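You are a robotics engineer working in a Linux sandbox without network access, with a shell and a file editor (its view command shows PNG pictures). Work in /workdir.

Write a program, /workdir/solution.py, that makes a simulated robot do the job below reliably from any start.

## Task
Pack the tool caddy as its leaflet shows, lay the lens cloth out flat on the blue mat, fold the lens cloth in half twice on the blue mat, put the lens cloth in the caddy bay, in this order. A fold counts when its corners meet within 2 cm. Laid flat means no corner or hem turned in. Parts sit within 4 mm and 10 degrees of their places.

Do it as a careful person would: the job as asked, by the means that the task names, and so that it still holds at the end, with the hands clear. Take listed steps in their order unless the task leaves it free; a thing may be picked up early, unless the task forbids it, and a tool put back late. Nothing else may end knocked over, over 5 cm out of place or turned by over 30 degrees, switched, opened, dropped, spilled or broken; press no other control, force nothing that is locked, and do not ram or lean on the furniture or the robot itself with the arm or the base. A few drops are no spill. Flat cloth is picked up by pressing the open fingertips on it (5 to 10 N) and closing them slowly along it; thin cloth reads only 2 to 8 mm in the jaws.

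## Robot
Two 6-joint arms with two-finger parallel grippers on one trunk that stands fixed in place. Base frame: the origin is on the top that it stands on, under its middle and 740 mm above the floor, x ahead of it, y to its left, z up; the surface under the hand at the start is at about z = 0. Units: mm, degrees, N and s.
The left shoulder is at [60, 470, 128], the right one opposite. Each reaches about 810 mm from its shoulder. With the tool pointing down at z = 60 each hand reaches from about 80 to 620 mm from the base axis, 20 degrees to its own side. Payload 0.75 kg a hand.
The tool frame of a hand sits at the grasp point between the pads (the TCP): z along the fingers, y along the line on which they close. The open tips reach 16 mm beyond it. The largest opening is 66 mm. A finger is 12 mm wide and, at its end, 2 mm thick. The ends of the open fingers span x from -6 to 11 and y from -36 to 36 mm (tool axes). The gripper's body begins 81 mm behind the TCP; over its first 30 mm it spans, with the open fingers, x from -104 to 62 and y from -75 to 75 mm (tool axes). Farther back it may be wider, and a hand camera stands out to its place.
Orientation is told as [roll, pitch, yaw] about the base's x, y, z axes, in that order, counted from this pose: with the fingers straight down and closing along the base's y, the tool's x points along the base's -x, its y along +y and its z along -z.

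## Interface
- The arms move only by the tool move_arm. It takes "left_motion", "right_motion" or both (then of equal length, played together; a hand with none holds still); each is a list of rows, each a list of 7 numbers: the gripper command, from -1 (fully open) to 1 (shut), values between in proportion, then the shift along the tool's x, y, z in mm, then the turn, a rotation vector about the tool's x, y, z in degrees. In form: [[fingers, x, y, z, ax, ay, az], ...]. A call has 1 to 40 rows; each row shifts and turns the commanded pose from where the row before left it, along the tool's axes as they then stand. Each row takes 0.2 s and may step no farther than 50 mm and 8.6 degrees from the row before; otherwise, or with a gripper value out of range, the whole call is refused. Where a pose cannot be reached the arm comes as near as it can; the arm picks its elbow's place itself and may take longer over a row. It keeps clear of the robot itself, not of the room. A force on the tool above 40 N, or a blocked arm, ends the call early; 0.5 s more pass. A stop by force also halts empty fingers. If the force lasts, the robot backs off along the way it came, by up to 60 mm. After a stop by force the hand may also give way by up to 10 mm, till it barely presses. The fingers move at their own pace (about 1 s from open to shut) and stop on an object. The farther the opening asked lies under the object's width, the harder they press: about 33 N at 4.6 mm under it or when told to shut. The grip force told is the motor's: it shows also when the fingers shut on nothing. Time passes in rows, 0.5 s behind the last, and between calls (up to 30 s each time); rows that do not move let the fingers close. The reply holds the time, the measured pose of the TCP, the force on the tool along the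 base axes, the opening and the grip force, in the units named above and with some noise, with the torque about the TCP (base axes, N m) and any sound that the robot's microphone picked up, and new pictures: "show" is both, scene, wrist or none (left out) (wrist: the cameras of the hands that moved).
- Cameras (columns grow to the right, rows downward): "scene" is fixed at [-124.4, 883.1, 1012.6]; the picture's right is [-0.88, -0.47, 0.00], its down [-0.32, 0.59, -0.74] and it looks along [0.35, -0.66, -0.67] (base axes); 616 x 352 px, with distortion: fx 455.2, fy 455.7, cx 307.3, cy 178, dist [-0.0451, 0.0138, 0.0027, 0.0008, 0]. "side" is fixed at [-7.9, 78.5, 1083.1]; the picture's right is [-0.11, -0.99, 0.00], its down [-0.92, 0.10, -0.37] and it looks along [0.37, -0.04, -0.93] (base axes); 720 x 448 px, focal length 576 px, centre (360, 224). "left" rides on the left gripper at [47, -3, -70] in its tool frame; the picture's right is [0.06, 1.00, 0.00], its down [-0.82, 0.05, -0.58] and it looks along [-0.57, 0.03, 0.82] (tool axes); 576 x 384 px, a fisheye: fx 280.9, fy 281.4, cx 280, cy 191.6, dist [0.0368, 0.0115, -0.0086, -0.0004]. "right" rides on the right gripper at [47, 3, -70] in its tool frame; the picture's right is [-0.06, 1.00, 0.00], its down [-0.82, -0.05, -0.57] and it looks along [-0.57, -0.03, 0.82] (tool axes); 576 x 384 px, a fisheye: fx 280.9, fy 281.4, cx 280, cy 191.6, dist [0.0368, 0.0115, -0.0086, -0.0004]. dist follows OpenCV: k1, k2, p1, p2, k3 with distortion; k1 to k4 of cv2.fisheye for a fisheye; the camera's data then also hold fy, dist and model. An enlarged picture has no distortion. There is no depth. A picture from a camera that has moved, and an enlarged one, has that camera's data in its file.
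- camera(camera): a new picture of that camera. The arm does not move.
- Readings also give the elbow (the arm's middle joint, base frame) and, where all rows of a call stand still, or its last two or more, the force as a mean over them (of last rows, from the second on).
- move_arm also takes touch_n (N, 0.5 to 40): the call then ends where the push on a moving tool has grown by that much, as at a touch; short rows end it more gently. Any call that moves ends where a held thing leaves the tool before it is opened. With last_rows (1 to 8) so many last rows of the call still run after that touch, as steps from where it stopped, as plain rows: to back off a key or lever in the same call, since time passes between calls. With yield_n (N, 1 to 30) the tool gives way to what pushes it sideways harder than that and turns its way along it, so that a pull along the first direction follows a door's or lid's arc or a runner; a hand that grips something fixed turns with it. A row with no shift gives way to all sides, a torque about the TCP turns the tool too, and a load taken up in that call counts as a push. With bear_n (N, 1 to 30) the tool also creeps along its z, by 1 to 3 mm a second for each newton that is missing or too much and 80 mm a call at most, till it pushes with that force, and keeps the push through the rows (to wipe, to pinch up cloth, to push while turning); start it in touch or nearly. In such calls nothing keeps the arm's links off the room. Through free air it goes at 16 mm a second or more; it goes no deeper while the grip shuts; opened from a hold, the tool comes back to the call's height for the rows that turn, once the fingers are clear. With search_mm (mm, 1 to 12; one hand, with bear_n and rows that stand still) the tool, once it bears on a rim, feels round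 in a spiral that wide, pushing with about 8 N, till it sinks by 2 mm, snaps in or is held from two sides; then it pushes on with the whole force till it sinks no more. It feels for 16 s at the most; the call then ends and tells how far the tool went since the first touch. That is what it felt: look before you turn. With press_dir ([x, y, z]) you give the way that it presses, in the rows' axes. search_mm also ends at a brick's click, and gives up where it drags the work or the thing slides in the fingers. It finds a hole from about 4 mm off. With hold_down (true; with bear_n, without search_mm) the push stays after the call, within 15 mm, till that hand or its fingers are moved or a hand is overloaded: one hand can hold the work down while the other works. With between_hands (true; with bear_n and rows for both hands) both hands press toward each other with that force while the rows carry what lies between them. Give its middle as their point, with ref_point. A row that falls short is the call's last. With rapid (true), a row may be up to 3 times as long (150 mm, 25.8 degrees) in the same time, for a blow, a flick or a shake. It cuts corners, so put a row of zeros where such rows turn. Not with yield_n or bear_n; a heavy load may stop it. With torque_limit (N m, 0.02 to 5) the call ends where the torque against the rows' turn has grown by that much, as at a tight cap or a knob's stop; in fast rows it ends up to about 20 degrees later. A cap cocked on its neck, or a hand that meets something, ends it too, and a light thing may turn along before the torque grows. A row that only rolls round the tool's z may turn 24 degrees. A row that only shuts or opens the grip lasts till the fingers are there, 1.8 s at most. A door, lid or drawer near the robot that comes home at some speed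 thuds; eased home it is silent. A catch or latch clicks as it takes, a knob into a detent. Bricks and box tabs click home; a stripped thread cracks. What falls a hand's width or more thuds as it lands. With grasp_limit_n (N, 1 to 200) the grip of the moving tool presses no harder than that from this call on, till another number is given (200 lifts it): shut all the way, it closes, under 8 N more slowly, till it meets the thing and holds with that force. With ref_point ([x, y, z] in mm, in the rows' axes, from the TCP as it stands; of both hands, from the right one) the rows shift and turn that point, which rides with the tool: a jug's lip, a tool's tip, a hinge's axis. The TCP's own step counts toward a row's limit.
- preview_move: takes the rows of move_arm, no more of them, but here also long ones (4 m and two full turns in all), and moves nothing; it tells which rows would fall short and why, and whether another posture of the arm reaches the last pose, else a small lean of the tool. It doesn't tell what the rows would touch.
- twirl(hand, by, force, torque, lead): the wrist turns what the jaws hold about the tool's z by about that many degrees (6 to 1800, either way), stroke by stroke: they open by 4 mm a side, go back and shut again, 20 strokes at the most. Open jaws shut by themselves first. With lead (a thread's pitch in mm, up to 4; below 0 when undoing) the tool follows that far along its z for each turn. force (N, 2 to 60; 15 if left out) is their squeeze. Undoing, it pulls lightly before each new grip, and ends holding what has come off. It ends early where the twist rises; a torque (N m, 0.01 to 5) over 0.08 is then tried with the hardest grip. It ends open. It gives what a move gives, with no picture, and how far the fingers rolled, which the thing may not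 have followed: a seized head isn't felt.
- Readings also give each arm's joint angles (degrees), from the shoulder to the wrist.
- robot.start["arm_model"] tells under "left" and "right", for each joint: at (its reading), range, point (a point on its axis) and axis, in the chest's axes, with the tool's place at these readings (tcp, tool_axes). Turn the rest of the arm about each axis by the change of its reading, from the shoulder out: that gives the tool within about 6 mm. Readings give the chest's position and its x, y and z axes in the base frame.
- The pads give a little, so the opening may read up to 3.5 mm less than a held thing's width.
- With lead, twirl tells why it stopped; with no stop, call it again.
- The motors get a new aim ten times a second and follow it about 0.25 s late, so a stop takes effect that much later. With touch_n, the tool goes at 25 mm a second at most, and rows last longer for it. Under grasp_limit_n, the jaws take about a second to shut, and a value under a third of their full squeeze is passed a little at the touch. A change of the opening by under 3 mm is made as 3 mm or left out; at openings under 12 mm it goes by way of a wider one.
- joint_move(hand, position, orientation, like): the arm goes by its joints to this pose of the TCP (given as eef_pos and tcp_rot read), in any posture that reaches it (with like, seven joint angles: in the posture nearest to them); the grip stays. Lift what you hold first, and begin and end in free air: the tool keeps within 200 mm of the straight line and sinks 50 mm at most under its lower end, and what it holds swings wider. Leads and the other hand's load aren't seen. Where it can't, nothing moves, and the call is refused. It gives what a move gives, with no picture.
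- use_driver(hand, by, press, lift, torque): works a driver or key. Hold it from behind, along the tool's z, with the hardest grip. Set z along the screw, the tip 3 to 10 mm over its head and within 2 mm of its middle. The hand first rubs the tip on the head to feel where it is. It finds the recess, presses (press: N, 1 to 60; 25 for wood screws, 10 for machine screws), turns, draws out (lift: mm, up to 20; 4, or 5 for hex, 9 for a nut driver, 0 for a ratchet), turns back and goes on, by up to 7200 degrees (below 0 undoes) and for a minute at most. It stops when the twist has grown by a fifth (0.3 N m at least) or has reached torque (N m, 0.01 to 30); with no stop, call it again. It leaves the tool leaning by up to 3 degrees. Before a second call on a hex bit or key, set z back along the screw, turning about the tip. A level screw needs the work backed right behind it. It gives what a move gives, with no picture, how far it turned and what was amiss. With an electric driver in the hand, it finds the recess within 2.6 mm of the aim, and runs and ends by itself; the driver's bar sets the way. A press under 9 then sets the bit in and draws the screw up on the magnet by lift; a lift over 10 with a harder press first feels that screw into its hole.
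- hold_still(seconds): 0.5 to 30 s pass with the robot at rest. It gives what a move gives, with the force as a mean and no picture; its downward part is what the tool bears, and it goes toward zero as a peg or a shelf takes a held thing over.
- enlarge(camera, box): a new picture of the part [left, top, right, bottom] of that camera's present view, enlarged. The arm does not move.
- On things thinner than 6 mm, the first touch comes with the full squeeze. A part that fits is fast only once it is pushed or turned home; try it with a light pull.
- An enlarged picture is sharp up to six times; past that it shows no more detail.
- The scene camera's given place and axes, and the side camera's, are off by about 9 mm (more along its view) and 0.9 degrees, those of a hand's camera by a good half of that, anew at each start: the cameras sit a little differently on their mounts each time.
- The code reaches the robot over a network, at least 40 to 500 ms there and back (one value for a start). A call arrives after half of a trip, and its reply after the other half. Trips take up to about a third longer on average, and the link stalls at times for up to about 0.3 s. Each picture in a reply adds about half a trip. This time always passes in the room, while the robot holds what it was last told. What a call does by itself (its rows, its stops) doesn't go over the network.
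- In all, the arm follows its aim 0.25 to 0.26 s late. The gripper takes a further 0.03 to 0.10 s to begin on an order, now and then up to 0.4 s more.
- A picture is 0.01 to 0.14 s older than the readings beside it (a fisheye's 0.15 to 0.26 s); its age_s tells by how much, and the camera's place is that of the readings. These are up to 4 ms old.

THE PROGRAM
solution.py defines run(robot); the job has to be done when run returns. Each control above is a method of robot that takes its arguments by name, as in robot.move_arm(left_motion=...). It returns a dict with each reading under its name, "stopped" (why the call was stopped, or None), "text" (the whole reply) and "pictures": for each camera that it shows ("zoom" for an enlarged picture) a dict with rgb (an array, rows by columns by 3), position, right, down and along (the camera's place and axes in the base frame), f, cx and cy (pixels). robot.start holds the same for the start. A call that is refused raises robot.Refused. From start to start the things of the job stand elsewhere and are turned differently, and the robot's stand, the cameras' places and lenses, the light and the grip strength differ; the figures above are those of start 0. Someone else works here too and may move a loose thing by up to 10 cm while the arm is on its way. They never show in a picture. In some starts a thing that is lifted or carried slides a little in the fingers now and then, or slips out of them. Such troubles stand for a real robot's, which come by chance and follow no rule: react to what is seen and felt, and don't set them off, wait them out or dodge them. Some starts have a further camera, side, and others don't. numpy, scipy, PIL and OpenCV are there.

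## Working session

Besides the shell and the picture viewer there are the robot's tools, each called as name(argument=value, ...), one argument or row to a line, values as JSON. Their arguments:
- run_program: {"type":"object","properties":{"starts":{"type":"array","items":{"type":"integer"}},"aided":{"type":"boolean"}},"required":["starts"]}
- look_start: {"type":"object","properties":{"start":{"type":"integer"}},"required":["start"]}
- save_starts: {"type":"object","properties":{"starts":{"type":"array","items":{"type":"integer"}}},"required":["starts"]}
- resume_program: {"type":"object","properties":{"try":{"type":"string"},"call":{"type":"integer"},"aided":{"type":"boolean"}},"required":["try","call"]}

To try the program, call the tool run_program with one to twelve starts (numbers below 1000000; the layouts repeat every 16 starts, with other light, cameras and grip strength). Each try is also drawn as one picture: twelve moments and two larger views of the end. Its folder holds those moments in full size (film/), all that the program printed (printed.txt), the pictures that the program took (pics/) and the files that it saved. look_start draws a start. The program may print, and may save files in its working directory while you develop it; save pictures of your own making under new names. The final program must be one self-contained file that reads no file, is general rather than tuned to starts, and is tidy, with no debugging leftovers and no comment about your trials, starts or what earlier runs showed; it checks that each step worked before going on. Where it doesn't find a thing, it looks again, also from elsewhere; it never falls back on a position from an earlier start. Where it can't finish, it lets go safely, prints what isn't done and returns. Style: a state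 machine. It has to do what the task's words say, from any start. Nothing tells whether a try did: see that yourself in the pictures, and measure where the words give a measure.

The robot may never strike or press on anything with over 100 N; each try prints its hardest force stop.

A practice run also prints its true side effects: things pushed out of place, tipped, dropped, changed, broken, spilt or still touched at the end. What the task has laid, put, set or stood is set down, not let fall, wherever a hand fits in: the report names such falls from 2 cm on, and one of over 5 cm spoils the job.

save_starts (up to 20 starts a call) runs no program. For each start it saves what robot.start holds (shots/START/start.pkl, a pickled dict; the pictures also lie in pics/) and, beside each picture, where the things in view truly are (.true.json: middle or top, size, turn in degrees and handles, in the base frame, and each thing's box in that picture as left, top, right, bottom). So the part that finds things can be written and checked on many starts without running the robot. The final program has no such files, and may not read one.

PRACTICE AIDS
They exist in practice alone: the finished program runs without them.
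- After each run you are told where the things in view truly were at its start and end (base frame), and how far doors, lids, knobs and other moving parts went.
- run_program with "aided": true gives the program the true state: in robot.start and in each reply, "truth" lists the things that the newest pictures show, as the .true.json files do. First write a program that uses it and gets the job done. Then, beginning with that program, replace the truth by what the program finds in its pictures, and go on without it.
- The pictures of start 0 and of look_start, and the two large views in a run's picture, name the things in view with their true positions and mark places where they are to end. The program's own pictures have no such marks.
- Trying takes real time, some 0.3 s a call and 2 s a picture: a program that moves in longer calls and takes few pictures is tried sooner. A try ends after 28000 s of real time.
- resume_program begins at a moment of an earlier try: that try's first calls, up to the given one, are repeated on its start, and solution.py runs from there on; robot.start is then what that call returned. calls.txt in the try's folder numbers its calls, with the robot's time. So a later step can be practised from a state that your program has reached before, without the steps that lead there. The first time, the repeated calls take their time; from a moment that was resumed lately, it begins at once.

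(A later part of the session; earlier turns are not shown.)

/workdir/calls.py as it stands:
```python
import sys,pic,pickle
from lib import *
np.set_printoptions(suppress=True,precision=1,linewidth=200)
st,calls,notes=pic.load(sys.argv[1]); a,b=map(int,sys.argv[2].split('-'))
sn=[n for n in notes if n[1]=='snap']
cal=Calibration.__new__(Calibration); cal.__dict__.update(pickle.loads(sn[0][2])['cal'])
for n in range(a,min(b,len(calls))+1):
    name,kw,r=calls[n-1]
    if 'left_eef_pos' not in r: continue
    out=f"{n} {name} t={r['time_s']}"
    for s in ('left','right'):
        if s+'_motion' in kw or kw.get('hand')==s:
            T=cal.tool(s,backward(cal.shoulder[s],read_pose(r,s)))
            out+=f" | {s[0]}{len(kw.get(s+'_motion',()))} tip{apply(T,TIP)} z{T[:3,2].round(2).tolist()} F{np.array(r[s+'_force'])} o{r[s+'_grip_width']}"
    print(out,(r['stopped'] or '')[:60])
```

```bash
cd /workdir && cat m.py dev/full.py dev/log.py dev/from.py build.py; python3 calls.py 025_start1 20-82 2>&1 | cut -c1-220 | head -80
```

```text
"""m.py cols width run:call[:cam] ... -> tmp/a.png"""
import sys,pic
L={}; ims=[]; lab=[]
for a in sys.argv[3:]:
    run,n,*cam=a.split(':')
    if run not in L: L[run]=pic.load(run)
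    for c,p in L[run][1][int(n)-1][2]['pictures'].items():
        if not cam or c.startswith(cam[0]): ims.append(pic.rgb(p)); lab.append(a.replace('_start','/'))
pic.sheet(ims,'tmp/a.png',int(sys.argv[1]),int(sys.argv[2]),lab)
def spy(cls,name,show):
    f=getattr(cls,name)
    def g(self,*a,**k):
        r=f(self,*a,**k)
        try: show(self,r,*a)
        except Exception: say('spy',name,traceback.format_exc()[-200:])
        return r
    g.__name__=name; setattr(cls,name,g)
def ints(v): return ','.join('%d'%round(x) for x in np.ravel(v))
def true_cloth(w):
    for name,kw,r in LOG['robot'].calls[::-1][:3]:
        c=truth(r,'lens cloth')
        if c:
            maty=round((w.mat[1,3]-40)/50)*50+40; C=apply(w.mat@inverse(upright(370,maty)),np.array(c[0]['own_corners'],float))
            return C,c[0]['lies_open'],c[0]['top_z']
def cloth_line(w):
    t=true_cloth(w); return '' if t is None else ' '.join(ints(p) for p in t[0])+' open %.2f top %d'%t[1:]
def held_line(p,r,picture):
    g=p.grasp; say('    held in_hand',(inverse(PADS)@g.in_hand)[:3,3].round(1),g.in_hand[:3,2].round(3),'open',p.arm.opening,'off',p.offset.round(1))
    LOG['robot'].note('held',p.part.pocket,picture.tool,picture.camera,g.in_hand.copy())
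spy(Packing,'see_held',held_line)
spy(Packing,'see_caddy',lambda p,r,*a:say('    caddy',r and (r.matches,round(r.share,2),r.change.round(1)),'bias',((p.bias@p.arm.pose)-p.arm.pose)[:3,3].round(1)))
spy(Packing,'observe',lambda p,r,*a:say('    seen',r,' '.join('%.2f'%q.score for q in p.loose)))
spy(Body,'settle',lambda b,r,arm,pose:say('    settle',r,(arm.pose-pose)[:3,3].round(1),step_between(arm.pose,pose)[3:].round(1)))
spy(Cloth,'overview',lambda c,o,*a:(say('  overview area %.3f in view %.2f'%(o.area/CLOTH**2,o.in_view),'| true',cloth_line(c.place)),LOG['robot'].note('outline',o.points.astype(np.float32),true_cloth(c.place))))
spy(Outline,'shift_from',lambda o,r,*a:say('    shift',r if r is None else r[:2].round(1)))
spy(Hands,'plan',lambda h,r,*a:say('  plan',r,r is not None and [(x.arm.side[0],x.side,int(x.lean)) for x in h.holds.values()]))
spy(Hands,'press',lambda h,r,st,*a:say('    press',*['%s d%.1f F%.0f off %s'%(a.side[0],r[a],a.force[2],ints((a.pose-h.holds[a].pose(s))[:3,3])) for a,s in st.items()]))
spy(Hands,'pinch',lambda h,r,ps:say('    pinch',*['%s at %s G%d o%.1f'%(a.side[0],ints(p.anchor),p.depth,a.opening) for a,p in ps.items()]))
def lead_line(h,r,tracks,*a):
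    if 'pictures' in h.place.reply and h.place.reply['pictures'] or len(next(iter(tracks.values())))==1 and next(iter(tracks.values()))[0].point[2]>200:
        say('    lead',*['%s %s o%.1f F%s'%(a.side[0],ints(a.tip),a.opening,ints(a.force)) for a in tracks],'|',cloth_line(h.place) if h.place.reply['pictures'] else '')
spy(Hands,'lead',lead_line)
def drive(w,p,c,state):
    while state:
        name=state.__name__; owner=state.__self__; t0=time.process_time()
        if owner is c or name=='choose': w.robot.note('state',name); snap(w)
        if owner is c: say('>>',name)
        try: state=state()
        except Failed as e:
            say('FAILED',e); print('FAILED',e)
            if owner is c: break
            w.grip([w.right],WIDEST); w.park(w.right); state=c.find; continue
        g=p.grasp; extra=''
        if owner is p:
            if name in('choose','approach') and g and p.part and p.part.pose is not None:
                T=g.tool(p.part.pose); extra=f'at {p.part.pose[:3,3].round(1)} yaw {yaw_of(T@frame(rotation=POINTING_DOWN)):.0f} lean {180-tilt_of(T):.0f} open {g.opening:.0f}'
            if name in('align','insert','sink'): extra=f'off {p.offset.round(1)} F {p.arm.force}'
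            if name=='press_home': extra=f'proud {p.proud:.1f}'
            say(name,p.part and p.part.pocket,extra,'t=%d cpu=%.1f'%(w.reply['time_s'],time.process_time()-t0))
        else:
            if name=='inspect': extra='lacking %.1f'%c.lacking; state=c.fold_once
            if name in('check_first_fold','check_second_fold'): extra='shape %s %.1f %s'%(ints(c.shape[0][:2,3]),yaw_of(c.shape[0]),(2*c.shape[1]).round(1))
            say('<<',name,extra,'t=%d cpu=%.1f'%(w.reply['time_s'],time.process_time()-t0))
            if name in globals().get('STOP',()): break
    print({k if isinstance(k,str) else k[0]+'*':v for k,v in (p.tries+c.tries).items() if v>1},int(w.reply['time_s']))
def setup(robot):
    w=begin(robot); p=Packing(w,None); c=Cloth(w,p); p.then=c.find
    if 'FROM' in globals():
        for part in p.parts: part.packed,part.pose=True,w.caddy@part.seats()[0]
        c.hands=Hands(w,p.fixed+[block((-200,200),(MAT_HALF+15,500),(0,12),500).placed(w.mat)],p.bodies())
    return w,p,c
def trial(robot):
    w,p,c=setup(robot); state=p.survey
    if 'FROM' in globals():
        state=getattr(c,FROM)
        if FROM=='lift': c.overview(c.on_mat(-20,-15),3)
    drive(w,p,c,state)
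def why(h,r,*choices):
    if r is not None: return
    for tracks in choices:
        for arm,track in tracks.items():
            for side in (1,-1):
                out=[]
                for st in track:
                    ok=[(lean,Hold(arm,side,lean).pose(st)) for lean in span(40,4)]; ok=[(l,P) for l,P in ok if arm.at_ease(P) and abs(arm.twist(P))<163]
                    good=[l for l,P in ok if h._room(arm,[st],[P])>7]
                    out.append('%d..%d'%(min(good),max(good)) if good else 'room' if ok else 'reach')
                say('  why',arm.side,side,' '.join(out))
            say('  why pts',' '.join(ints(st.point) for st in track))
spy(Hands,'plan',why)
import pickle, time, base64, traceback
LOG={}
def say(*a):
    if 'f' not in LOG: LOG['f']=open('say.txt','w')
    print('[%d]'%len(LOG['robot'].calls),*a,file=LOG['f'],flush=True)
class Logged:
    def __init__(self, robot):
        self._robot=robot; self.start=robot.start; self.Refused=robot.Refused; self.calls=[]; self.notes=[]
    def __getattr__(self, name):
        def call(**kw):
            r=getattr(self._robot,name)(**kw)
            slim=dict(r); slim['pictures']={k:{**v,'rgb':int(v['rgb'].sum())} for k,v in r.get('pictures',{}).items()}
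            self.calls.append((name,kw,slim))
            if r.get('stopped') or 'out of reach' in r['text']: say('  call',name,'stopped:',(r['stopped'] or 'OUT OF REACH')[:90])
            return r
        return call
    def note(self,*a): self.notes.append((len(self.calls),)+a)
    def save(self):
        pickle.dump((dict(self.start),self.calls,self.notes),open('log.pkl','wb'))
def snapshot(body):
    return dict(room=(body.right_edge,), cal=body.calibration.__dict__, arms={a.side:(a.aim,a.grip,a.friction.__dict__) for a in (body.left,body.right)})
def restore(robot,snap):
    body=Workplace.__new__(Workplace); body.robot=robot; body.reply=robot.start
    body.calibration=Calibration.__new__(Calibration); body.calibration.__dict__.update(snap['cal'])
    body.left,body.right=(Arm(robot,body.calibration,s) for s in ('left','right'))
    for a in (body.left,body.right):
        a.aim,a.grip,f=snap['arms'][a.side]; a.friction.__dict__.update(f); a.lost=False
    body.locator=Locator(body.calibration)
    body.backdrop=[s.placed(body.caddy) for s in (LEAFLET,WALL)]; body.right_edge=body.caddy[1,3]-470
    return body
def snap(body,tag=''):
    body.robot.note('snap',pickle.dumps(snapshot(body))); pass
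def begin(robot):
    if 'SNAP' in globals(): return restore(robot,pickle.loads(base64.b64decode(SNAP)))
    w=Workplace(robot); w.get_ready(); snap(w); return w
def shot(w,box=None,cam='side'):
    r=w.robot.enlarge(camera=cam,box=box) if box else w.robot.camera(camera=cam)
    c=truth(r,'lens cloth')
    if c: print(' [%d]'%len(w.robot.calls),' '.join('%d,%d,%d'%tuple(p) for p in c[0]['own_corners']),c[0]['lies_open'],int(c[0]['top_z']))
    return c[0] if c else None
def truth(reply,name):
    return [t for t in (reply.get('truth') or []) if t['name']==name]
def run(robot):
    np.set_printoptions(suppress=True,precision=2,linewidth=200)
    robot=LOG['robot']=Logged(robot)
    try: trial(robot)
    except Exception: say(traceback.format_exc()); print(traceback.format_exc()[-300:])
    finally: robot.save()
FROM='find'
import sys,glob,pickle,base64
s=''.join(open(f).read() for f in sorted(glob.glob('/workdir/src/*.py')))
open('/workdir/lib.py','w').write(s)
for f in sys.argv[1:]:
    if '@' in f:   # run@call : embed the snapshot taken at that call
        run,call=f.split('@'); notes=pickle.load(open(f'/workdir/runs/{run}/log.pkl','rb'))[2]
        blob=[n[2] for n in notes if n[1]=='snap' and n[0]==int(call)][-1]
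        s+='\n\nSNAP=%r\n'%base64.b64encode(blob)
    else: s+='\n\n'+open(f).read()
open('/workdir/solution.py','w').write(s)
compile(s,'solution.py','exec')
20 move_arm t=605.9 | r40 tip[ 229.6 -351.5  136.9] z[0.01, 0.05, -1.0] F[0.  0.5 2.2] o31.5 
21 move_arm t=608.5 | r9 tip[ 234.6 -356.7   96.2] z[-0.0, 0.0, -1.0] F[ 2.4  0.1 -0.2] o31.5 
22 move_arm t=610.6 | l6 tip[ 109.6 -216.8   50.2] z[0.31, -0.56, -0.77] F[ 0.7  5.2 -0.9] o32.1 | r6 tip[ 274.6 -330.2   43.5] z[-0.0, -0.0, -1.0] F[-1.7  0.1 -1.7] o31.5 
23 move_arm t=613.4 | l8 tip[ 110.  -216.6    6.2] z[0.31, -0.56, -0.77] F[ 0.1 -6.6 -0.2] o32.1 | r8 tip[ 275.7 -327.9    5. ] z[-0.0, 0.0, -1.0] F[ 0.9  1.  -1.8] o31.5 
24 move_arm t=615.0 | l4 tip[ 111.1 -219.     4.2] z[0.32, -0.57, -0.76] F[-0.2 -5.2  9.4] o32.1 | r4 tip[ 277.4 -328.     2.4] z[0.01, 0.01, -1.0] F[-4.   0.6 19.7] o31.5 
25 move_arm t=617.8 | l10 tip[ 102.7 -226.8    4.2] z[0.32, -0.58, -0.75] F[2.6 9.4 4.8] o1.8 | r10 tip[ 276.4 -343.4    2.7] z[0.01, 0.01, -1.0] F[2.7 3.8 3. ] o2.4 
26 move_arm t=619.9 | l7 tip[ 100.2 -224.5   21.1] z[0.31, -0.57, -0.76] F[ 0.9 -8.3  0.7] o1.8 | r7 tip[ 270.6 -345.9   19.2] z[-0.0, 0.0, -1.0] F[-3.3  0.  -0.2] o1.8 
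27 move_arm t=624.9 | l20 tip[147.2 -86.5 249.4] z[0.07, -0.4, -0.91] F[ 1.5 -9.3  3.9] o1.8 | r20 tip[ 181.1 -292.7  251.5] z[0.0, 0.0, -1.0] F[-1.1  0.8 -1. ] o1.8 
28 move_arm t=628.9 | l14 tip[146.1 182.8 250.8] z[-0.0, -0.14, -0.99] F[ 0.8 -2.7 -2.4] o1.8 | r14 tip[144.4 -29.7 250.6] z[-0.01, 0.14, -0.99] F[-0.9  0.9 -2.7] o1.8 
29 move_arm t=630.5 | l4 tip[145.6 184.5 248.9] z[-0.0, -0.14, -0.99] F[  1.3 -11.1   3.4] o1.8 | r4 tip[145.6 -31.9 249.1] z[-0.0, 0.15, -0.99] F[ 1.  14.5  4. ] o1.8 
30 move_arm t=636.2 | l24 tip[426.1 181.8  23.3] z[-0.0, -0.14, -0.99] F[-1.5 -0.6  0.5] o1.8 | r24 tip[426.4 -28.8  21.2] z[-0.0, 0.14, -0.99] F[-4.  -3.4 -2. ] o1.8 
31 move_arm t=638.1 | l5 tip[421.  182.2  10.6] z[0.01, -0.15, -0.99] F[ 0.2 -0.3  3.6] o1.8 | r5 tip[417.6 -27.8  13.9] z[0.0, 0.15, -0.99] F[-1.7 -1.3 -0.1] o1.8 
32 move_arm t=639.7 | l4 tip[421.5 179.6   8.9] z[0.01, -0.15, -0.99] F[ 0.3 -1.3 12.6] o1.8 | r4 tip[420.1 -27.5   4.9] z[0.01, 0.15, -0.99] F[0.1 2.8 9.9] o1.8 
33 move_arm t=643.6 | l13 tip[443.1 182.4   4.2] z[0.0, -0.14, -0.99] F[-6.7  4.7  4.3] o44.7 | r13 tip[441.  -27.1   4.7] z[-0.01, 0.15, -0.99] F[-10.3  -7.7   4.7] o45.6 
34 move_arm t=645.8 | l7 tip[449.8 182.    4.4] z[0.0, -0.15, -0.99] F[-8.2  4.   3.8] o44.7 | r7 tip[448.6 -25.9   4.6] z[-0.01, 0.15, -0.99] F[-10.3  -6.9   4.5] o45.6 
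35 move_arm t=648.1 | l8 tip[449.9 185.1  48.3] z[0.0, -0.13, -0.99] F[ 2.3 -0.7  0.4] o44.7 | r8 tip[454.1 -32.1  48.6] z[-0.0, 0.14, -0.99] F[6.8 6.  1.1] o45.0 
36 move_arm t=650.9 | l9 tip[409.9 216.4 122.5] z[0.0, -0.13, -0.99] F[ 0.2  0.1 -1. ] o44.7 | r9 tip[423.6 -68.  123.9] z[0.05, 0.19, -0.98] F[-0.3 -0.4 -1.4] o45.0 
37 move_arm t=655.3 | r18 tip[ 256.8 -264.   175.5] z[-0.0, 0.0, -1.0] F[-0.1 -1.   0.2] o45.0 
38 move_arm t=659.9 | l19 tip[365.   76.1 318.8] z[0.47, -0.0, -0.88] F[ 2.9 -4.9  3.5] o65.7 
39 move_arm t=669.1 | l40 tip[350.6  61.5 315.3] z[0.01, -0.46, -0.89] F[ 6.9 -6.7  5. ] o65.7 
40 move_arm t=670.9 | l5 tip[349.2  62.4 317.9] z[0.01, -0.47, -0.88] F[-4.5  4.4 -4.9] o65.7 
41 move_arm t=680.1 | r31 tip[217.3 -71.   95.4] z[0.0, -0.0, -1.0] F[1.  2.2 0.9] o31.8 
42 move_arm t=685.0 | l20 tip[404.1  29.3  98.1] z[0.34, -0.01, -0.94] F[-0.9  2.4 -1.4] o31.5 
43 move_arm t=687.0 | l6 tip[434.8 -12.6  49.3] z[0.34, -0.01, -0.94] F[-2.1  3.7 -1. ] o31.5 | r6 tip[235.1 -21.5  46.7] z[-0.0, 0.0, -1.0] F[ 0.9  2.  -0.1] o31.8 
44 move_arm t=689.8 | l8 tip[436.3 -10.4   9. ] z[0.34, -0.01, -0.94] F[-3.9  6.4 -1.1] o31.5 | r8 tip[234.8 -24.1   5.6] z[0.0, -0.0, -1.0] F[ 1.3  2.6 -1.3] o31.8 
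45 move_arm t=691.4 | l4 tip[436.8 -11.8   5. ] z[0.35, -0.02, -0.94] F[-1.4 -4.2 14.2] o31.8 | r4 tip[235.  -22.2   4.3] z[0.0, 0.01, -1.0] F[ 1.6 -0.4 17.5] o32.7 
46 move_arm t=694.2 | l10 tip[438.4   0.1   5.2] z[0.35, -0.03, -0.93] F[  5.8 -10.8   3.1] o1.5 | r10 tip[237.7  -7.8   4.2] z[0.01, 0.01, -1.0] F[ -3.6 -12.6  11.8] o2.1 
47 move_arm t=696.0 | l5 tip[437.2   4.4  18.6] z[0.34, -0.02, -0.94] F[ 2.  -2.8 -0.3] o1.5 | r5 tip[233.6  -7.4  17.2] z[0.0, 0.0, -1.0] F[-1.1 -3.1 -0.8] o2.1 
48 move_arm t=699.6 | l13 tip[434.5 -83.4  93.6] z[0.46, -0.29, -0.84] F[ 1.1 -3.5  1.1] o1.5 | r13 tip[234.7 -98.8  88.5] z[0.0, 0.0, -1.0] F[-0.4  1.5 -0.7] o2.1 
49 move_arm t=703.7 | l15 tip[452.1  50.2  12.1] z[0.34, 0.01, -0.94] F[-2.   1.6  0.2] o1.5 | r15 tip[243.3  42.5  10.9] z[-0.0, -0.0, -1.0] F[-2.6 -4.2 -2.1] o2.1 
50 move_arm t=708.9 | l21 tip[451.1 121.4  48.7] z[0.34, 0.11, -0.93] F[ 4.5 -4.2  0.4] o66.0 | r21 tip[243.9 112.3  47.7] z[0.01, 0.2, -0.98] F[2.9 9.7 0.8] o66.0 
51 move_arm t=711.7 | l9 tip[412.3 155.9 120.8] z[0.34, 0.11, -0.94] F[-0.1  0.4 -0.5] o66.0 | r9 tip[232.   64.6 126.1] z[0.04, 0.27, -0.96] F[1.2 1.6 0.9] o66.0 
52 move_arm t=718.9 | r32 tip[ 257.7 -332.5  176.4] z[0.01, -0.0, -1.0] F[1.3 1.3 0.7] o66.0 
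53 move_arm t=724.5 | l24 tip[348.4  -7.9 319.7] z[0.01, -0.47, -0.88] F[-4.2  4.5 -3.9] o66.0 
54 move_arm t=729.5 | l19 tip[261.3   8.1 207.1] z[-0.14, 0.01, -0.99] F[-2.4  6.2 -4.9] o66.0 
55 move_arm t=735.4 | l19 tip[417.9 122.1 101.7] z[-0.05, -0.15, -0.99] F[-4.6  4.5 -2.3] o47.1 
56 move_arm t=740.2 | r20 tip[438.2 -25.6  99.2] z[-0.12, 0.52, -0.85] F[-0.5  0.  -1.6] o42.0 
57 move_arm t=742.4 | l6 tip[455.5  86.7  50.7] z[-0.05, -0.15, -0.99] F[-4.3  3.1 -1.5] o47.1 | r6 tip[473.7  11.2  48.2] z[-0.11, 0.52, -0.85] F[5.5 4.3 0.4] o42.0 
58 move_arm t=745.2 | l8 tip[456.4  86.4  10.4] z[-0.05, -0.14, -0.99] F[-4.9  4.7 -0.8] o47.1 | r8 tip[473.6  17.2   7.4] z[-0.11, 0.52, -0.85] F[ 1.3  1.8 -1.9] o42.0 
59 move_arm t=746.8 | l4 tip[457.1  85.8   4.4] z[-0.05, -0.15, -0.99] F[ 1.9  0.3 12.8] o46.5 | r4 tip[474.   17.4   7. ] z[-0.11, 0.52, -0.85] F[ 8.3  7.  -1.2] o42.0 
60 move_arm t=748.3 | l4 tip[457.   85.7   4.4] z[-0.05, -0.15, -0.99] F[ 0.   0.2 10. ] o46.8 | r4 tip[476.6  19.    6.9] z[-0.1, 0.53, -0.84] F[-12.3 -14.6  10.5] o40.8 
61 move_arm t=751.5 | l12 tip[438.   83.8   4.7] z[-0.17, -0.17, -0.97] F[ 9.4 -5.8  3.9] o2.7 | r12 tip[459.4  15.4   7. ] z[-0.19, 0.53, -0.82] F[6.1 4.6 2.6] o3.6 
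62 move_arm t=753.2 | l5 tip[434.2  82.1  18.2] z[-0.18, -0.16, -0.97] F[ 5.  -4.7  0.2] o2.4 | r5 tip[452.8  15.1  23.5] z[-0.21, 0.52, -0.83] F[-3.4 -3.1  0.2] o1.5 
63 move_arm t=756.9 | l13 tip[337.8  74.7  87.7] z[-0.16, -0.17, -0.97] F[-1.7 -0.8 -2.7] o2.4 | r13 tip[345.1   2.3  98.9] z[-0.2, 0.52, -0.83] F[-3.4  1.7 -2.9] o1.5 
64 move_arm t=760.5 | l13 tip[247.3  67.7  18.8] z[-0.15, -0.17, -0.97] F[ 0.  -7.4 -0.8] o2.4 | r13 tip[248.4  -5.9  22.2] z[-0.19, 0.53, -0.83] F[ 0.7  7.2 -0.7] o1.5 
65 move_arm t=765.7 | l21 tip[182.5  64.7  48. ] z[-0.09, -0.15, -0.99] F[ 0.8 -1.3 -0.3] o66.0 | r21 tip[185.9 -18.7  50.2] z[-0.14, 0.52, -0.84] F[-0.3  0.7 -0.3] o65.7 
66 move_arm t=768.5 | l9 tip[170.3 114.7 124.1] z[-0.09, -0.14, -0.99] F[ 0.7 -0.5 -0.8] o66.0 | r9 tip[174.1 -66.3 126. ] z[-0.14, 0.52, -0.84] F[0.8 1.9 0.4] o65.7 
67 move_arm t=773.5 | r20 tip[ 253.  -332.5  172.5] z[0.0, 0.0, -1.0] F[ 0.   0.5 -1.6] o65.7 
68 move_arm t=776.3 | l10 tip[291.4  -5.3 192. ] z[-0.0, -0.46, -0.89] F[-1.3  2.1 -1.8] o66.0 
69 move_arm t=785.4 | l40 tip[301.8   5.  196.2] z[0.46, -0.0, -0.89] F[-1.7  9.9 -3.3] o66.0 
70 move_arm t=787.0 | l4 tip[302.4   4.6 196.7] z[0.47, -0.0, -0.88] F[ 1.6 -5.   1.1] o66.0 
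71 move_arm t=794.7 | l32 tip[296.8 431.5 193.8] z[0.0, 0.01, -1.0] F[ 1.3 -0.9  0.2] o66.0 
72 move_arm t=799.3 | r19 tip[321.1  31.1 116.1] z[-0.17, 0.19, -0.97] F[1.2 2.  2.6] o27.9 
73 move_arm t=801.2 | r6 tip[319.3  30.3  52. ] z[-0.2, 0.13, -0.97] F[-3.1 -5.3 -1.8] o27.9 
74 move_arm t=803.9 | r8 tip[320.3  36.5   9.3] z[-0.2, 0.13, -0.97] F[-0.9 -0.1 -0.3] o27.9 
75 move_arm t=805.4 | r4 tip[321.8  37.6   6.3] z[-0.19, 0.14, -0.97] F[ 3.5  2.3 15.6] o27.0 
76 move_arm t=808.0 | r9 tip[314.2  38.    5.4] z[-0.35, 0.15, -0.93] F[10.4  9.   4.8] o0.0 
77 move_arm t=809.7 | r5 tip[306.7  36.7  18. ] z[-0.36, 0.13, -0.92] F[-0.9 -0.8 -0.6] o0.0 
78 move_arm t=811.6 | r5 tip[320.5  36.5  41.7] z[-0.2, 0.12, -0.97] F[ 5.9 10.   0.6] o27.9 
79 move_arm t=814.0 | r7 tip[317.2  37.5   7.6] z[-0.16, 0.13, -0.98] F[ 5.7  7.5 -0.1] o33.9 
80 move_arm t=815.5 | r4 tip[317.7  37.6   6.3] z[-0.16, 0.14, -0.98] F[ 1.1 -4.1 13.7] o33.0 
81 move_arm t=818.3 | r10 tip[306.9  37.2   5. ] z[-0.35, 0.14, -0.93] F[9.1 9.5 3.6] o0.0 
82 move_arm t=820.1 | r5 tip[300.9  37.   19.8] z[-0.37, 0.13, -0.92] F[ 0.5  1.4 -1.8] o0.0 
```

```bash
cd /workdir && ls runs/025_start1/pics | tr '\n' ' '; grep -v why runs/025_start1/say.txt | cut -c1-260 | head -80
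```

```text
224_right.json 224_right.png 225_right.json 225_right.png 226_right.json 226_right.png 228_right.json 228_right.png 232_right.json 232_right.png 235_right.json 235_right.png 237_right.json 237_right.png 240_right.json 240_right.png 243_right.json 243_right.png 248_left.json 248_left.png 248_right.json 248_right.png 252_left.json 252_left.png 252_right.json 252_right.png 253_left.json 253_left.png 253_right.json 253_right.png 256_left.json 256_left.png 256_right.json 256_right.png 262_left.json 262_left.png 262_right.json 262_right.png 265_left.json 265_left.png 267_left.json 267_left.png 271_left.json 271_left.png 271_right.json 271_right.png 275_left.json 275_left.png 275_right.json 275_right.png 276_left.json 276_left.png 276_right.json 276_right.png 277_left.json 277_left.png 277_right.json 277_right.png 278_left.json 278_left.png 278_right.json 278_right.png 282_left.json 282_left.png 283_left.json 283_left.png 286_left.json 286_left.png 286_right.json 286_right.png 291_left.json 291_left.png 291_right.json 291_right.png 292_left.json 292_left.png 292_right.json 292_right.png 294_left.json 294_left.png 294_right.json 294_right.png 295_left.json 295_left.png 295_right.json 295_right.png 298_left.json 298_left.png 300_left.json 300_left.png 304_right.json 304_right.png 308_right.json 308_right.png 309_right.json 309_right.png 313_right.json 313_right.png 314_right.json 314_right.png 319_right.json 319_right.png 324_left.json 324_left.png 326_left.json 326_left.png 329_right.json 329_right.png 334_right.json 334_right.png 335_right.json 335_right.png 340_right.json 340_right.png 341_right.json 341_right.png 345_right.json 345_right.png 346_right.json 346_right.png 349_right.json 349_right.png [0] >> find
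[3]   overview area 0.450 in view 1.00 | true 181,-534,1 194,-645,1 432,-608,1 417,-527,1 open 0.42 top 31
[3] << find  t=528 cpu=1.2
[3] >> fetch
[3]   plan 0 [('r', 1, 4)]
[5]     lead r 244,-556,48 o43.5 F1,0,1 | 181,-534,1 194,-645,1 432,-608,1 417,-527,1 open 0.42 top 31
[11]   overview area 0.822 in view 0.68 | true 121,-193,1 20,-405,4 244,-496,5 303,-324,4 open 0.84 top 23
[11] << fetch  t=557 cpu=0.5
[11] >> lift
[11]   plan None False
[11]   plan None False
[11]   plan None False
[11]   plan None False
[11]   plan None False
[11]   plan None False
[11]   plan None False
[11]   plan None False
[11]   plan None False
[11] << lift  t=557 cpu=7.0
[11] >> fetch
[11]   plan 0 [('r', 1, 0)]
[13]     lead r 145,-239,48 o43.5 F-1,-2,-2 | 121,-193,1 20,-405,4 244,-496,5 303,-324,4 open 0.84 top 23
[18]   overview area 0.791 in view 0.67 | true 121,-185,1 12,-392,4 234,-490,5 291,-314,5 open 0.82 top 25
[18] << fetch  t=587 cpu=0.5
[18] >> lift
[18]   plan None False
[18]   plan None False
[18]   plan None False
[18]   plan 0 [('l', 1, 40), ('r', -1, 0)]
[22]     lead l 110,-217,50 o32.1 F1,5,-1 r 275,-330,43 o31.5 F-2,0,-2 | 121,-185,1 12,-392,4 234,-490,5 291,-314,5 open 0.82 top 25
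[22]     shift [0. 0.]
[22]     shift [-0.7  0. ]
[24]     press l d5.3 F8 off 1,-2,0 r d0.8 F18 off 2,1,1
[26]     lead l 100,-225,21 o1.8 F1,-8,1 r 271,-346,19 o1.8 F-3,0,0 | 101,-191,15 12,-392,4 233,-490,5 279,-338,7 open 0.75 top 30
[26]     pinch l at 96,-225,1 G41 o1.8 r at 273,-345,1 G41 o1.8
[27]     lead l 147,-86,249 o1.8 F2,-9,4 r 181,-293,252 o1.8 F-1,1,-1 | 162,-61,257 147,-80,52 187,-312,45 192,-301,239 open 0.16 top 258
[27]   plan 0 [('l', 1, 8), ('r', -1, 8)]
[28]     lead l 146,183,251 o1.8 F1,-3,-2 r 144,-30,251 o1.8 F-1,1,-3 | 
[28] << lift  t=628 cpu=3.3
[28] >> lay
[29]     lead l 146,185,249 o1.8 F1,-11,3 r 146,-32,249 o1.8 F2,14,3 | 
[30]     lead l 426,182,23 o1.8 F-2,-1,0 r 426,-29,21 o1.8 F-4,-3,-2 | 445,203,34 236,197,6 221,-46,4 435,-38,10 open 0.88 top 34
[32]     press l d2.5 F12 off 3,-4,5 r d3.8 F9 off 1,2,1
[35]     lead l 450,185,48 o44.7 F2,-1,0 r 454,-32,49 o45.0 F7,6,1 | 474,201,3 238,198,6 222,-45,4 458,-29,4 open 0.95 top 20
[36] << lay  t=650 cpu=0.2
[36] >> inspect
[40]   overview area 0.972 in view 1.00 | true 474,201,3 238,198,6 222,-45,4 458,-29,4 open 0.95 top 20
[40] << inspect lacking 19.7 t=670 cpu=1.1
[40] >> fold_once
[40]   plan 1 [('r', 1, 0), ('l', -1, 20)]
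[43]     lead r 235,-22,47 o31.8 F1,2,0 l 434,-13,49 o31.5 F-2,4,-1 | 474,201,3 238,198,6 222,-45,4 458,-29,4 open 0.95 top 20
[43]     shift [-0.7  0. ]
[43]     shift [1.4 0. ]
[45]     press r d2.6 F16 off 1,1,2 l d4.2 F13 off 0,-1,1
[47]     lead r 234,-8,17 o2.1 F-1,-3,-1 l 437,4,18 o1.5 F2,-3,0 | 472,198,3 237,197,6 222,-9,3 430,-24,5 open 0.87 top 28
[47]     pinch r at 234,-8,2 G37 o2.1 l at 437,6,2 G37 o1.5
[48]     lead r 235,-99,88 o2.1 F0,2,-1 l 434,-83,93 o1.5 F1,-4,1 | 462,88,3 233,78,6 223,-103,75 429,-111,73 open 0.74 top 100
[49]     lead r 243,42,11 o2.1 F-3,-4,-2 l 452,50,12 o1.5 F-2,2,0 | 464,98,3 234,68,5 232,30,4 439,23,22 open 0.43 top 26
[50]     lead r 244,112,48 o66.0 F3,10,1 l 451,121,48 o66.0 F4,-4,0 | 464,98,4 233,68,3 223,67,10 441,69,8 open 0.45 top 23
[51] << fold_once  t=711 cpu=1.9
[51] >> check_first_fold
[54]   overview area 0.446 in view 1.00 | true 464,98,4 232,68,3 222,67,10 440,69,8 open 0.45 top 23
[54] << check_first_fold shape 346,39 5.3 [244.8 104.8] t=729 cpu=1.1
[54] >> fold_twice
[54]   plan 0 [('l', -1, -8), ('r', -1, 32)]
[57]     lead l 455,87,51 o47.1 F-4,3,-2 r 474,11,48 o42.0 F6,4,0 | 464,98,4 232,68,3 222,67,10 440,69,8 open 0.45 top 23
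[57]     shift [0.7 0.7]
[57]     shift [0.7 6.3]
[60]     press l d3.4 F10 off 1,0,0 r d8.6 F9 off 4,1,1
[62]     lead l 434,82,18 o2.4 F5,-5,0 r 453,15,24 o1.5 F-3,-3,0 | 433,91,18 232,68,3 222,66,9 433,67,18 open 0.42 top 34
[62]     pinch l at 432,84,2 G34 o2.4 r at 452,15,2 G30 o1.5
[63]     lead l 337,74,88 o2.4 F-2,-1,-3 r 345,2,99 o1.5 F-3,2,-3 | 336,82,87 232,68,3 222,66,10 337,58,87 open 0.27 top 106
[64]     lead l 247,67,19 o2.4 F0,-7,-1 r 248,-6,22 o1.5 F1,7,-1 | 246,75,18 232,68,2 220,67,10 246,51,19 open 0.22 top 34
[65]     lead l 182,64,48 o66.0 F1,-1,0 r 186,-19,50 o65.7 F0,1,0 | 195,83,17 232,68,3 219,62,3 200,47,1 open 0.26 top 20
[66] << fold_twice  t=768 cpu=1.0
[66] >> check_second_fold
[70]   overview area 0.268 in view 1.00 | true 196,83,17 233,68,3 220,62,3 200,47,1 open 0.26 top 20
[70] << check_second_fold shape 251,29 1.9 [140.6 115.1] t=787 cpu=0.6
[70] >> stow
[70]   plan 0 [('r', -1, 8)]
```

```bash
cd /workdir && python3 m.py 3 576 025_start1:30 025_start1:35 025_start1:38 025_start1:40
```

```text
(no output)
```

View /workdir/tmp/a.png

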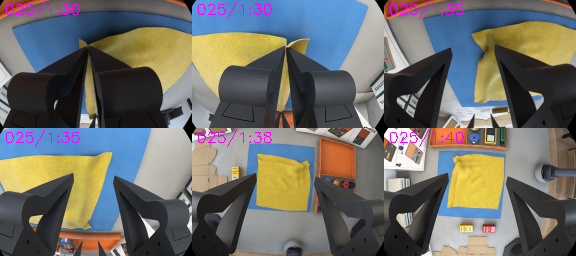

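```bash
cd /workdir && python3 m.py 3 1728 025_start1:30 025_start1:35 025_start1:38 025_start1:40
```

```text
(no output)
```

View /workdir/tmp/a.png

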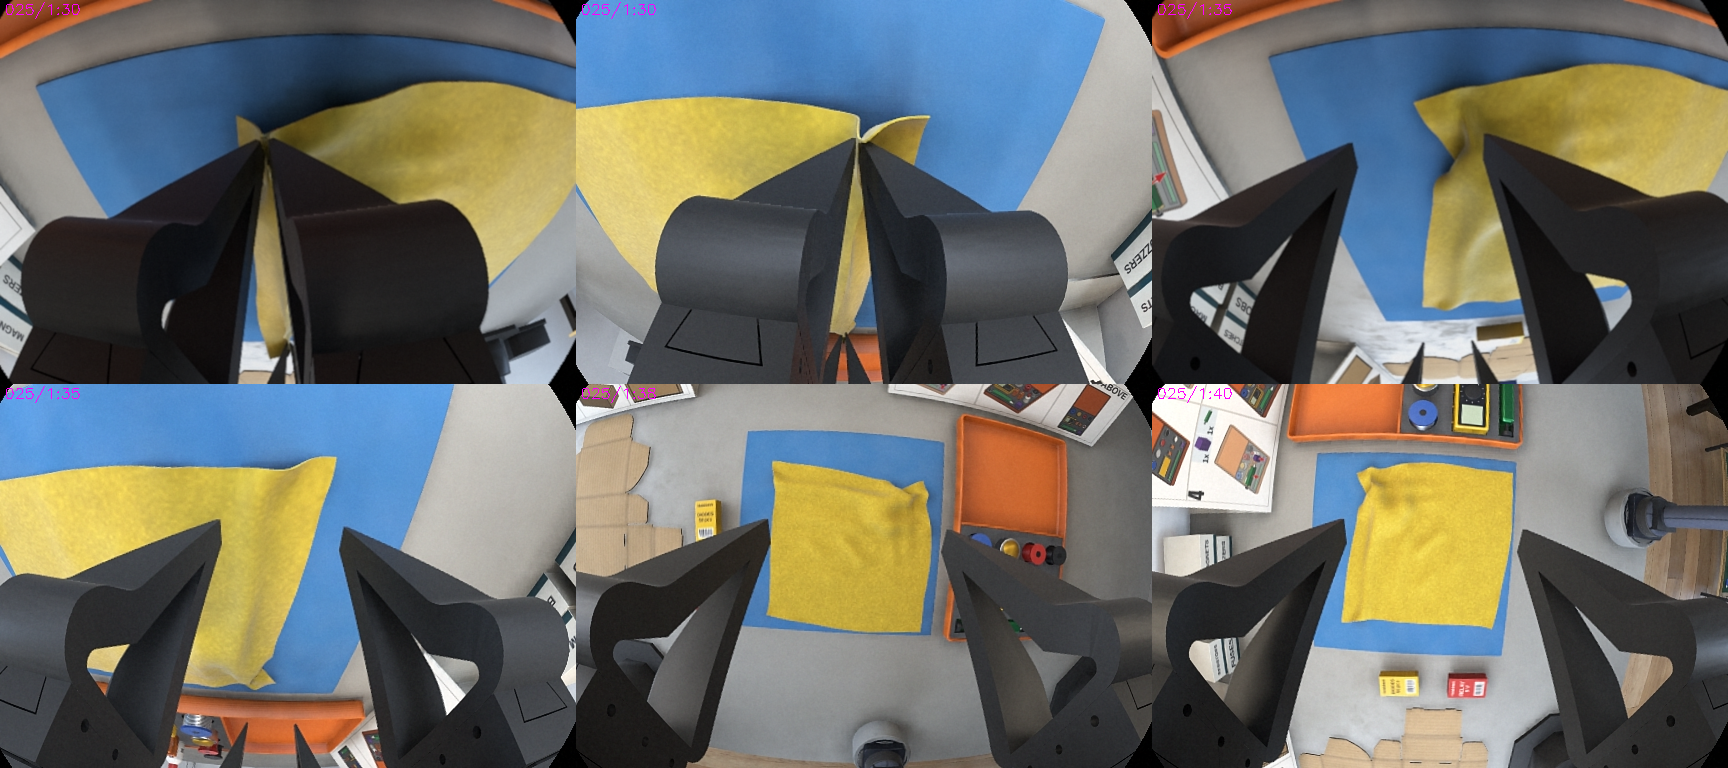

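```bash
cd /workdir && python3 m.py 4 1900 025_start1:43 025_start1:47 025_start1:48 025_start1:49 025_start1:50 025_start1:53 025_start1:54
```

```text
(no output)
```

View /workdir/tmp/a.png

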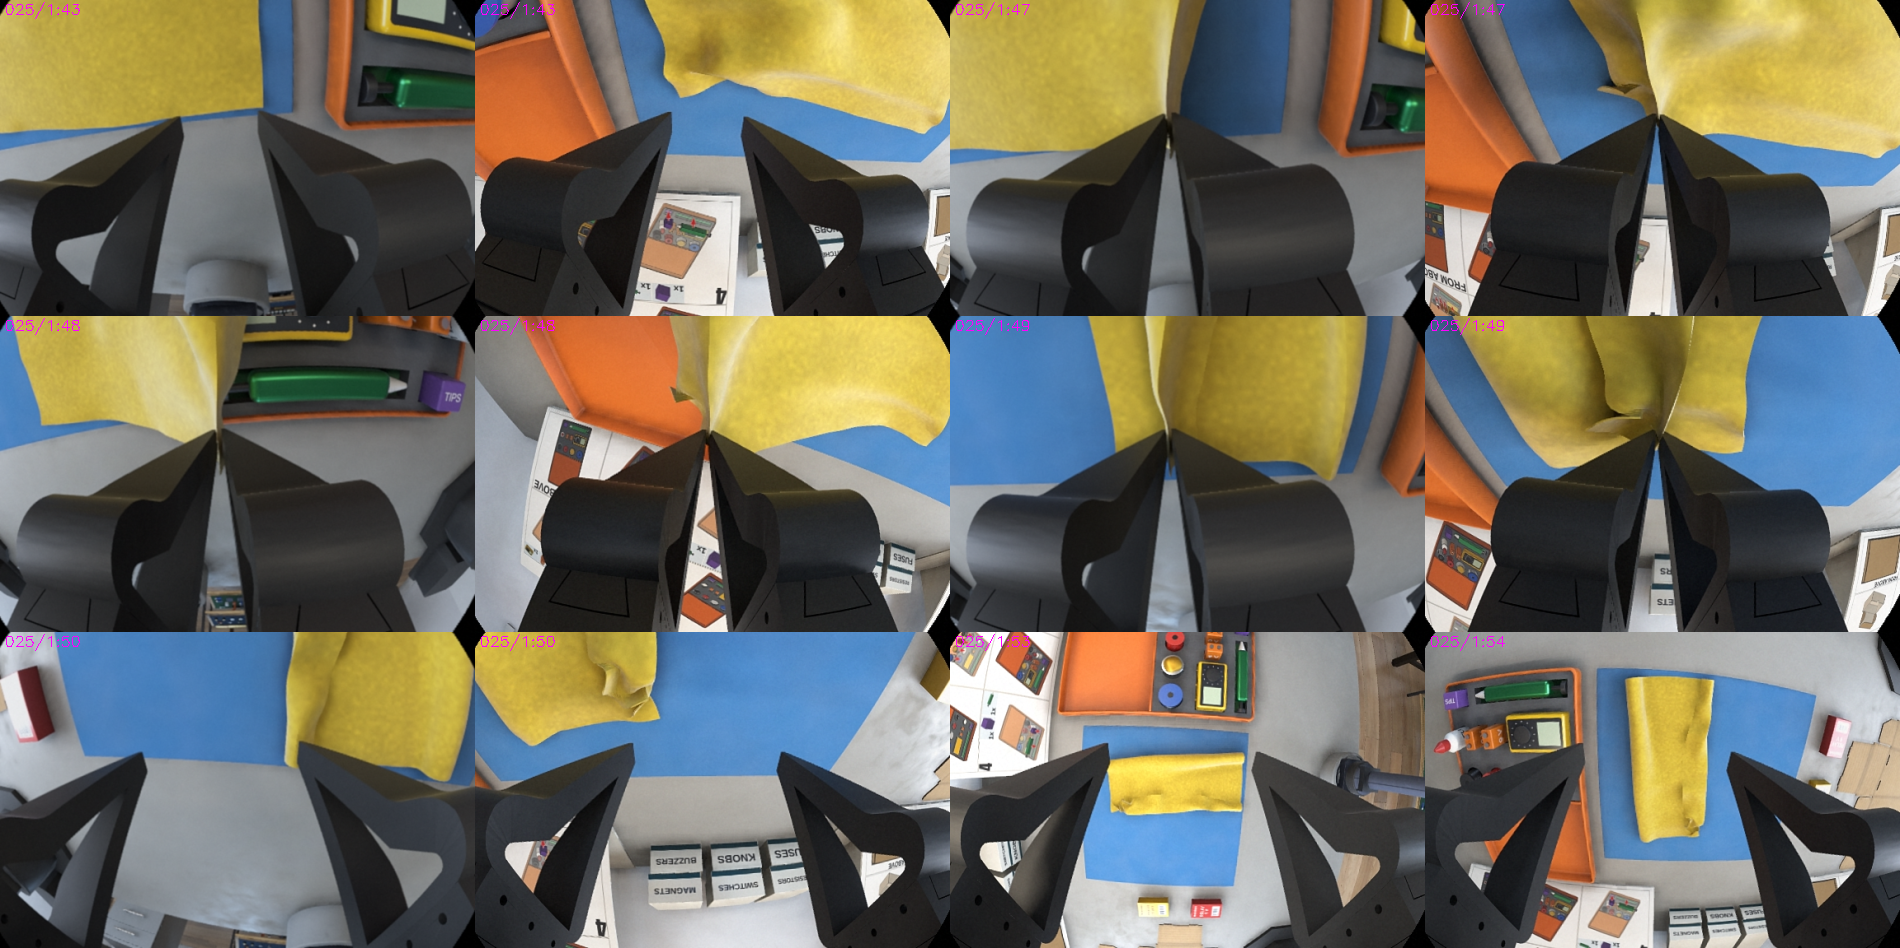

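```bash
cd /workdir && python3 m.py 4 1900 025_start1:3 025_start1:11 025_start1:18 025_start1:22 025_start1:26 025_start1:27
```

```text
(no output)
```

View /workdir/tmp/a.png

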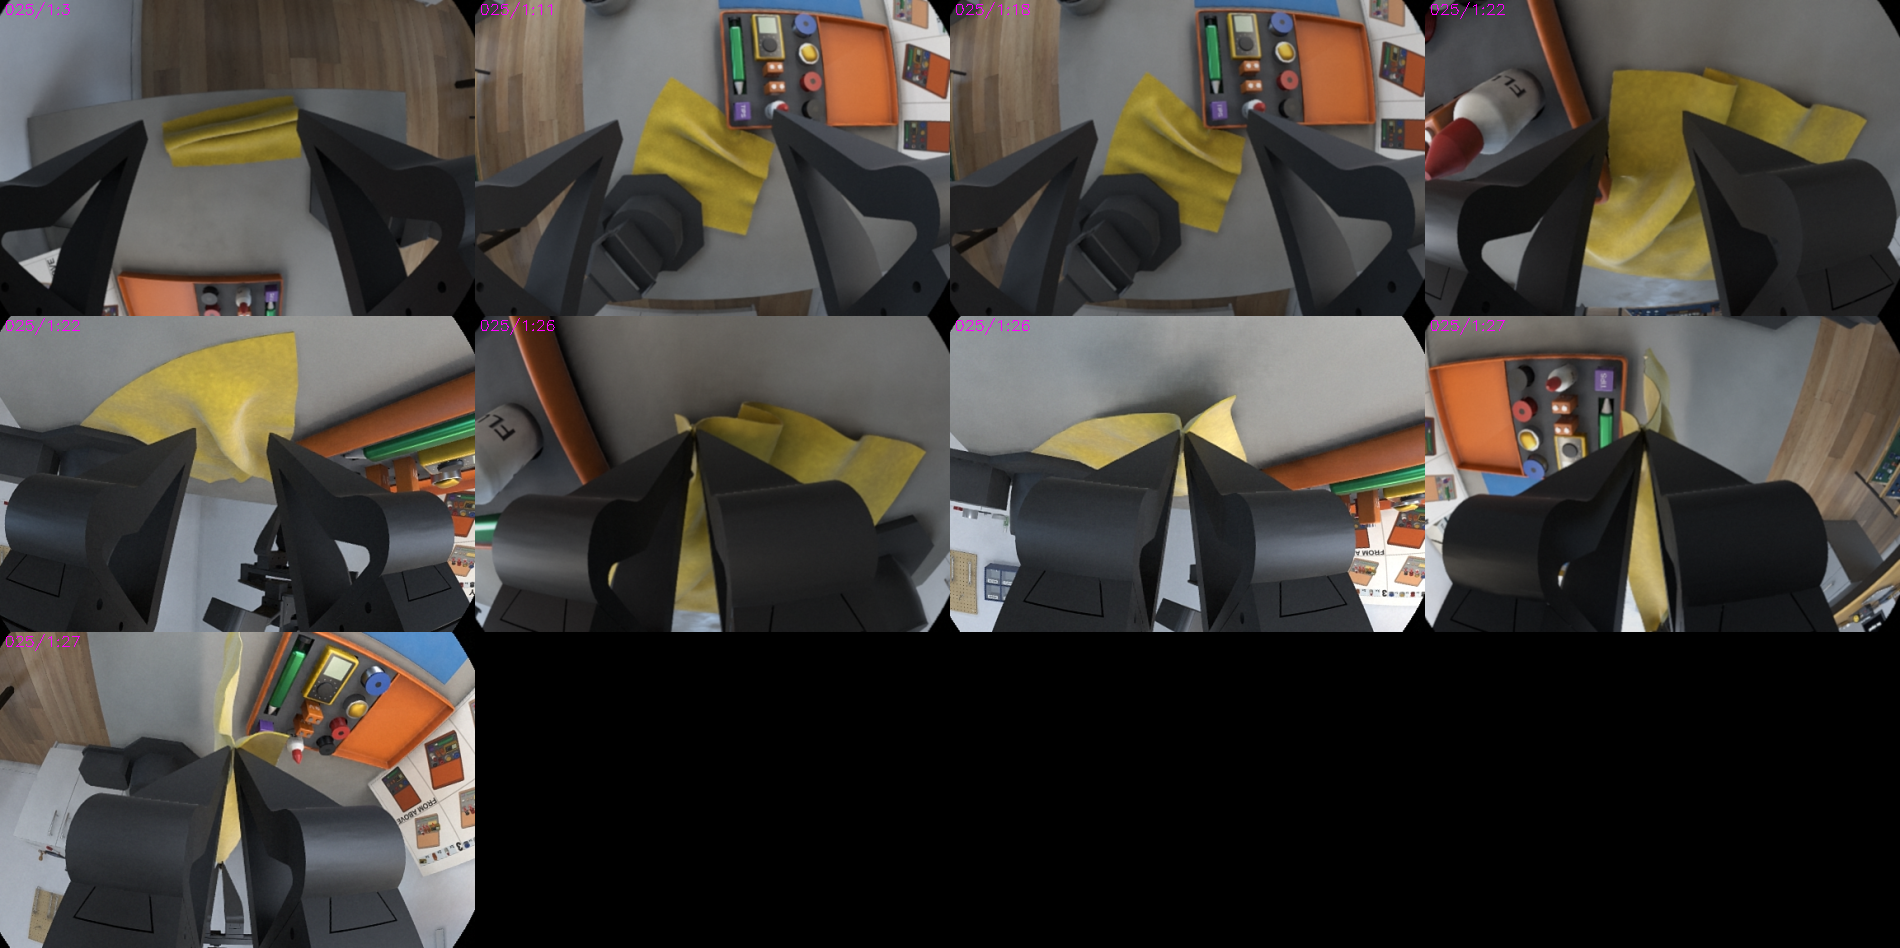

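```bash
cd /workdir && python3 m.py 4 1900 025_start1:57 025_start1:62 025_start1:64 025_start1:65 025_start1:68 025_start1:70 025_start1:73 025_start1:77
```

```text
(no output)
```

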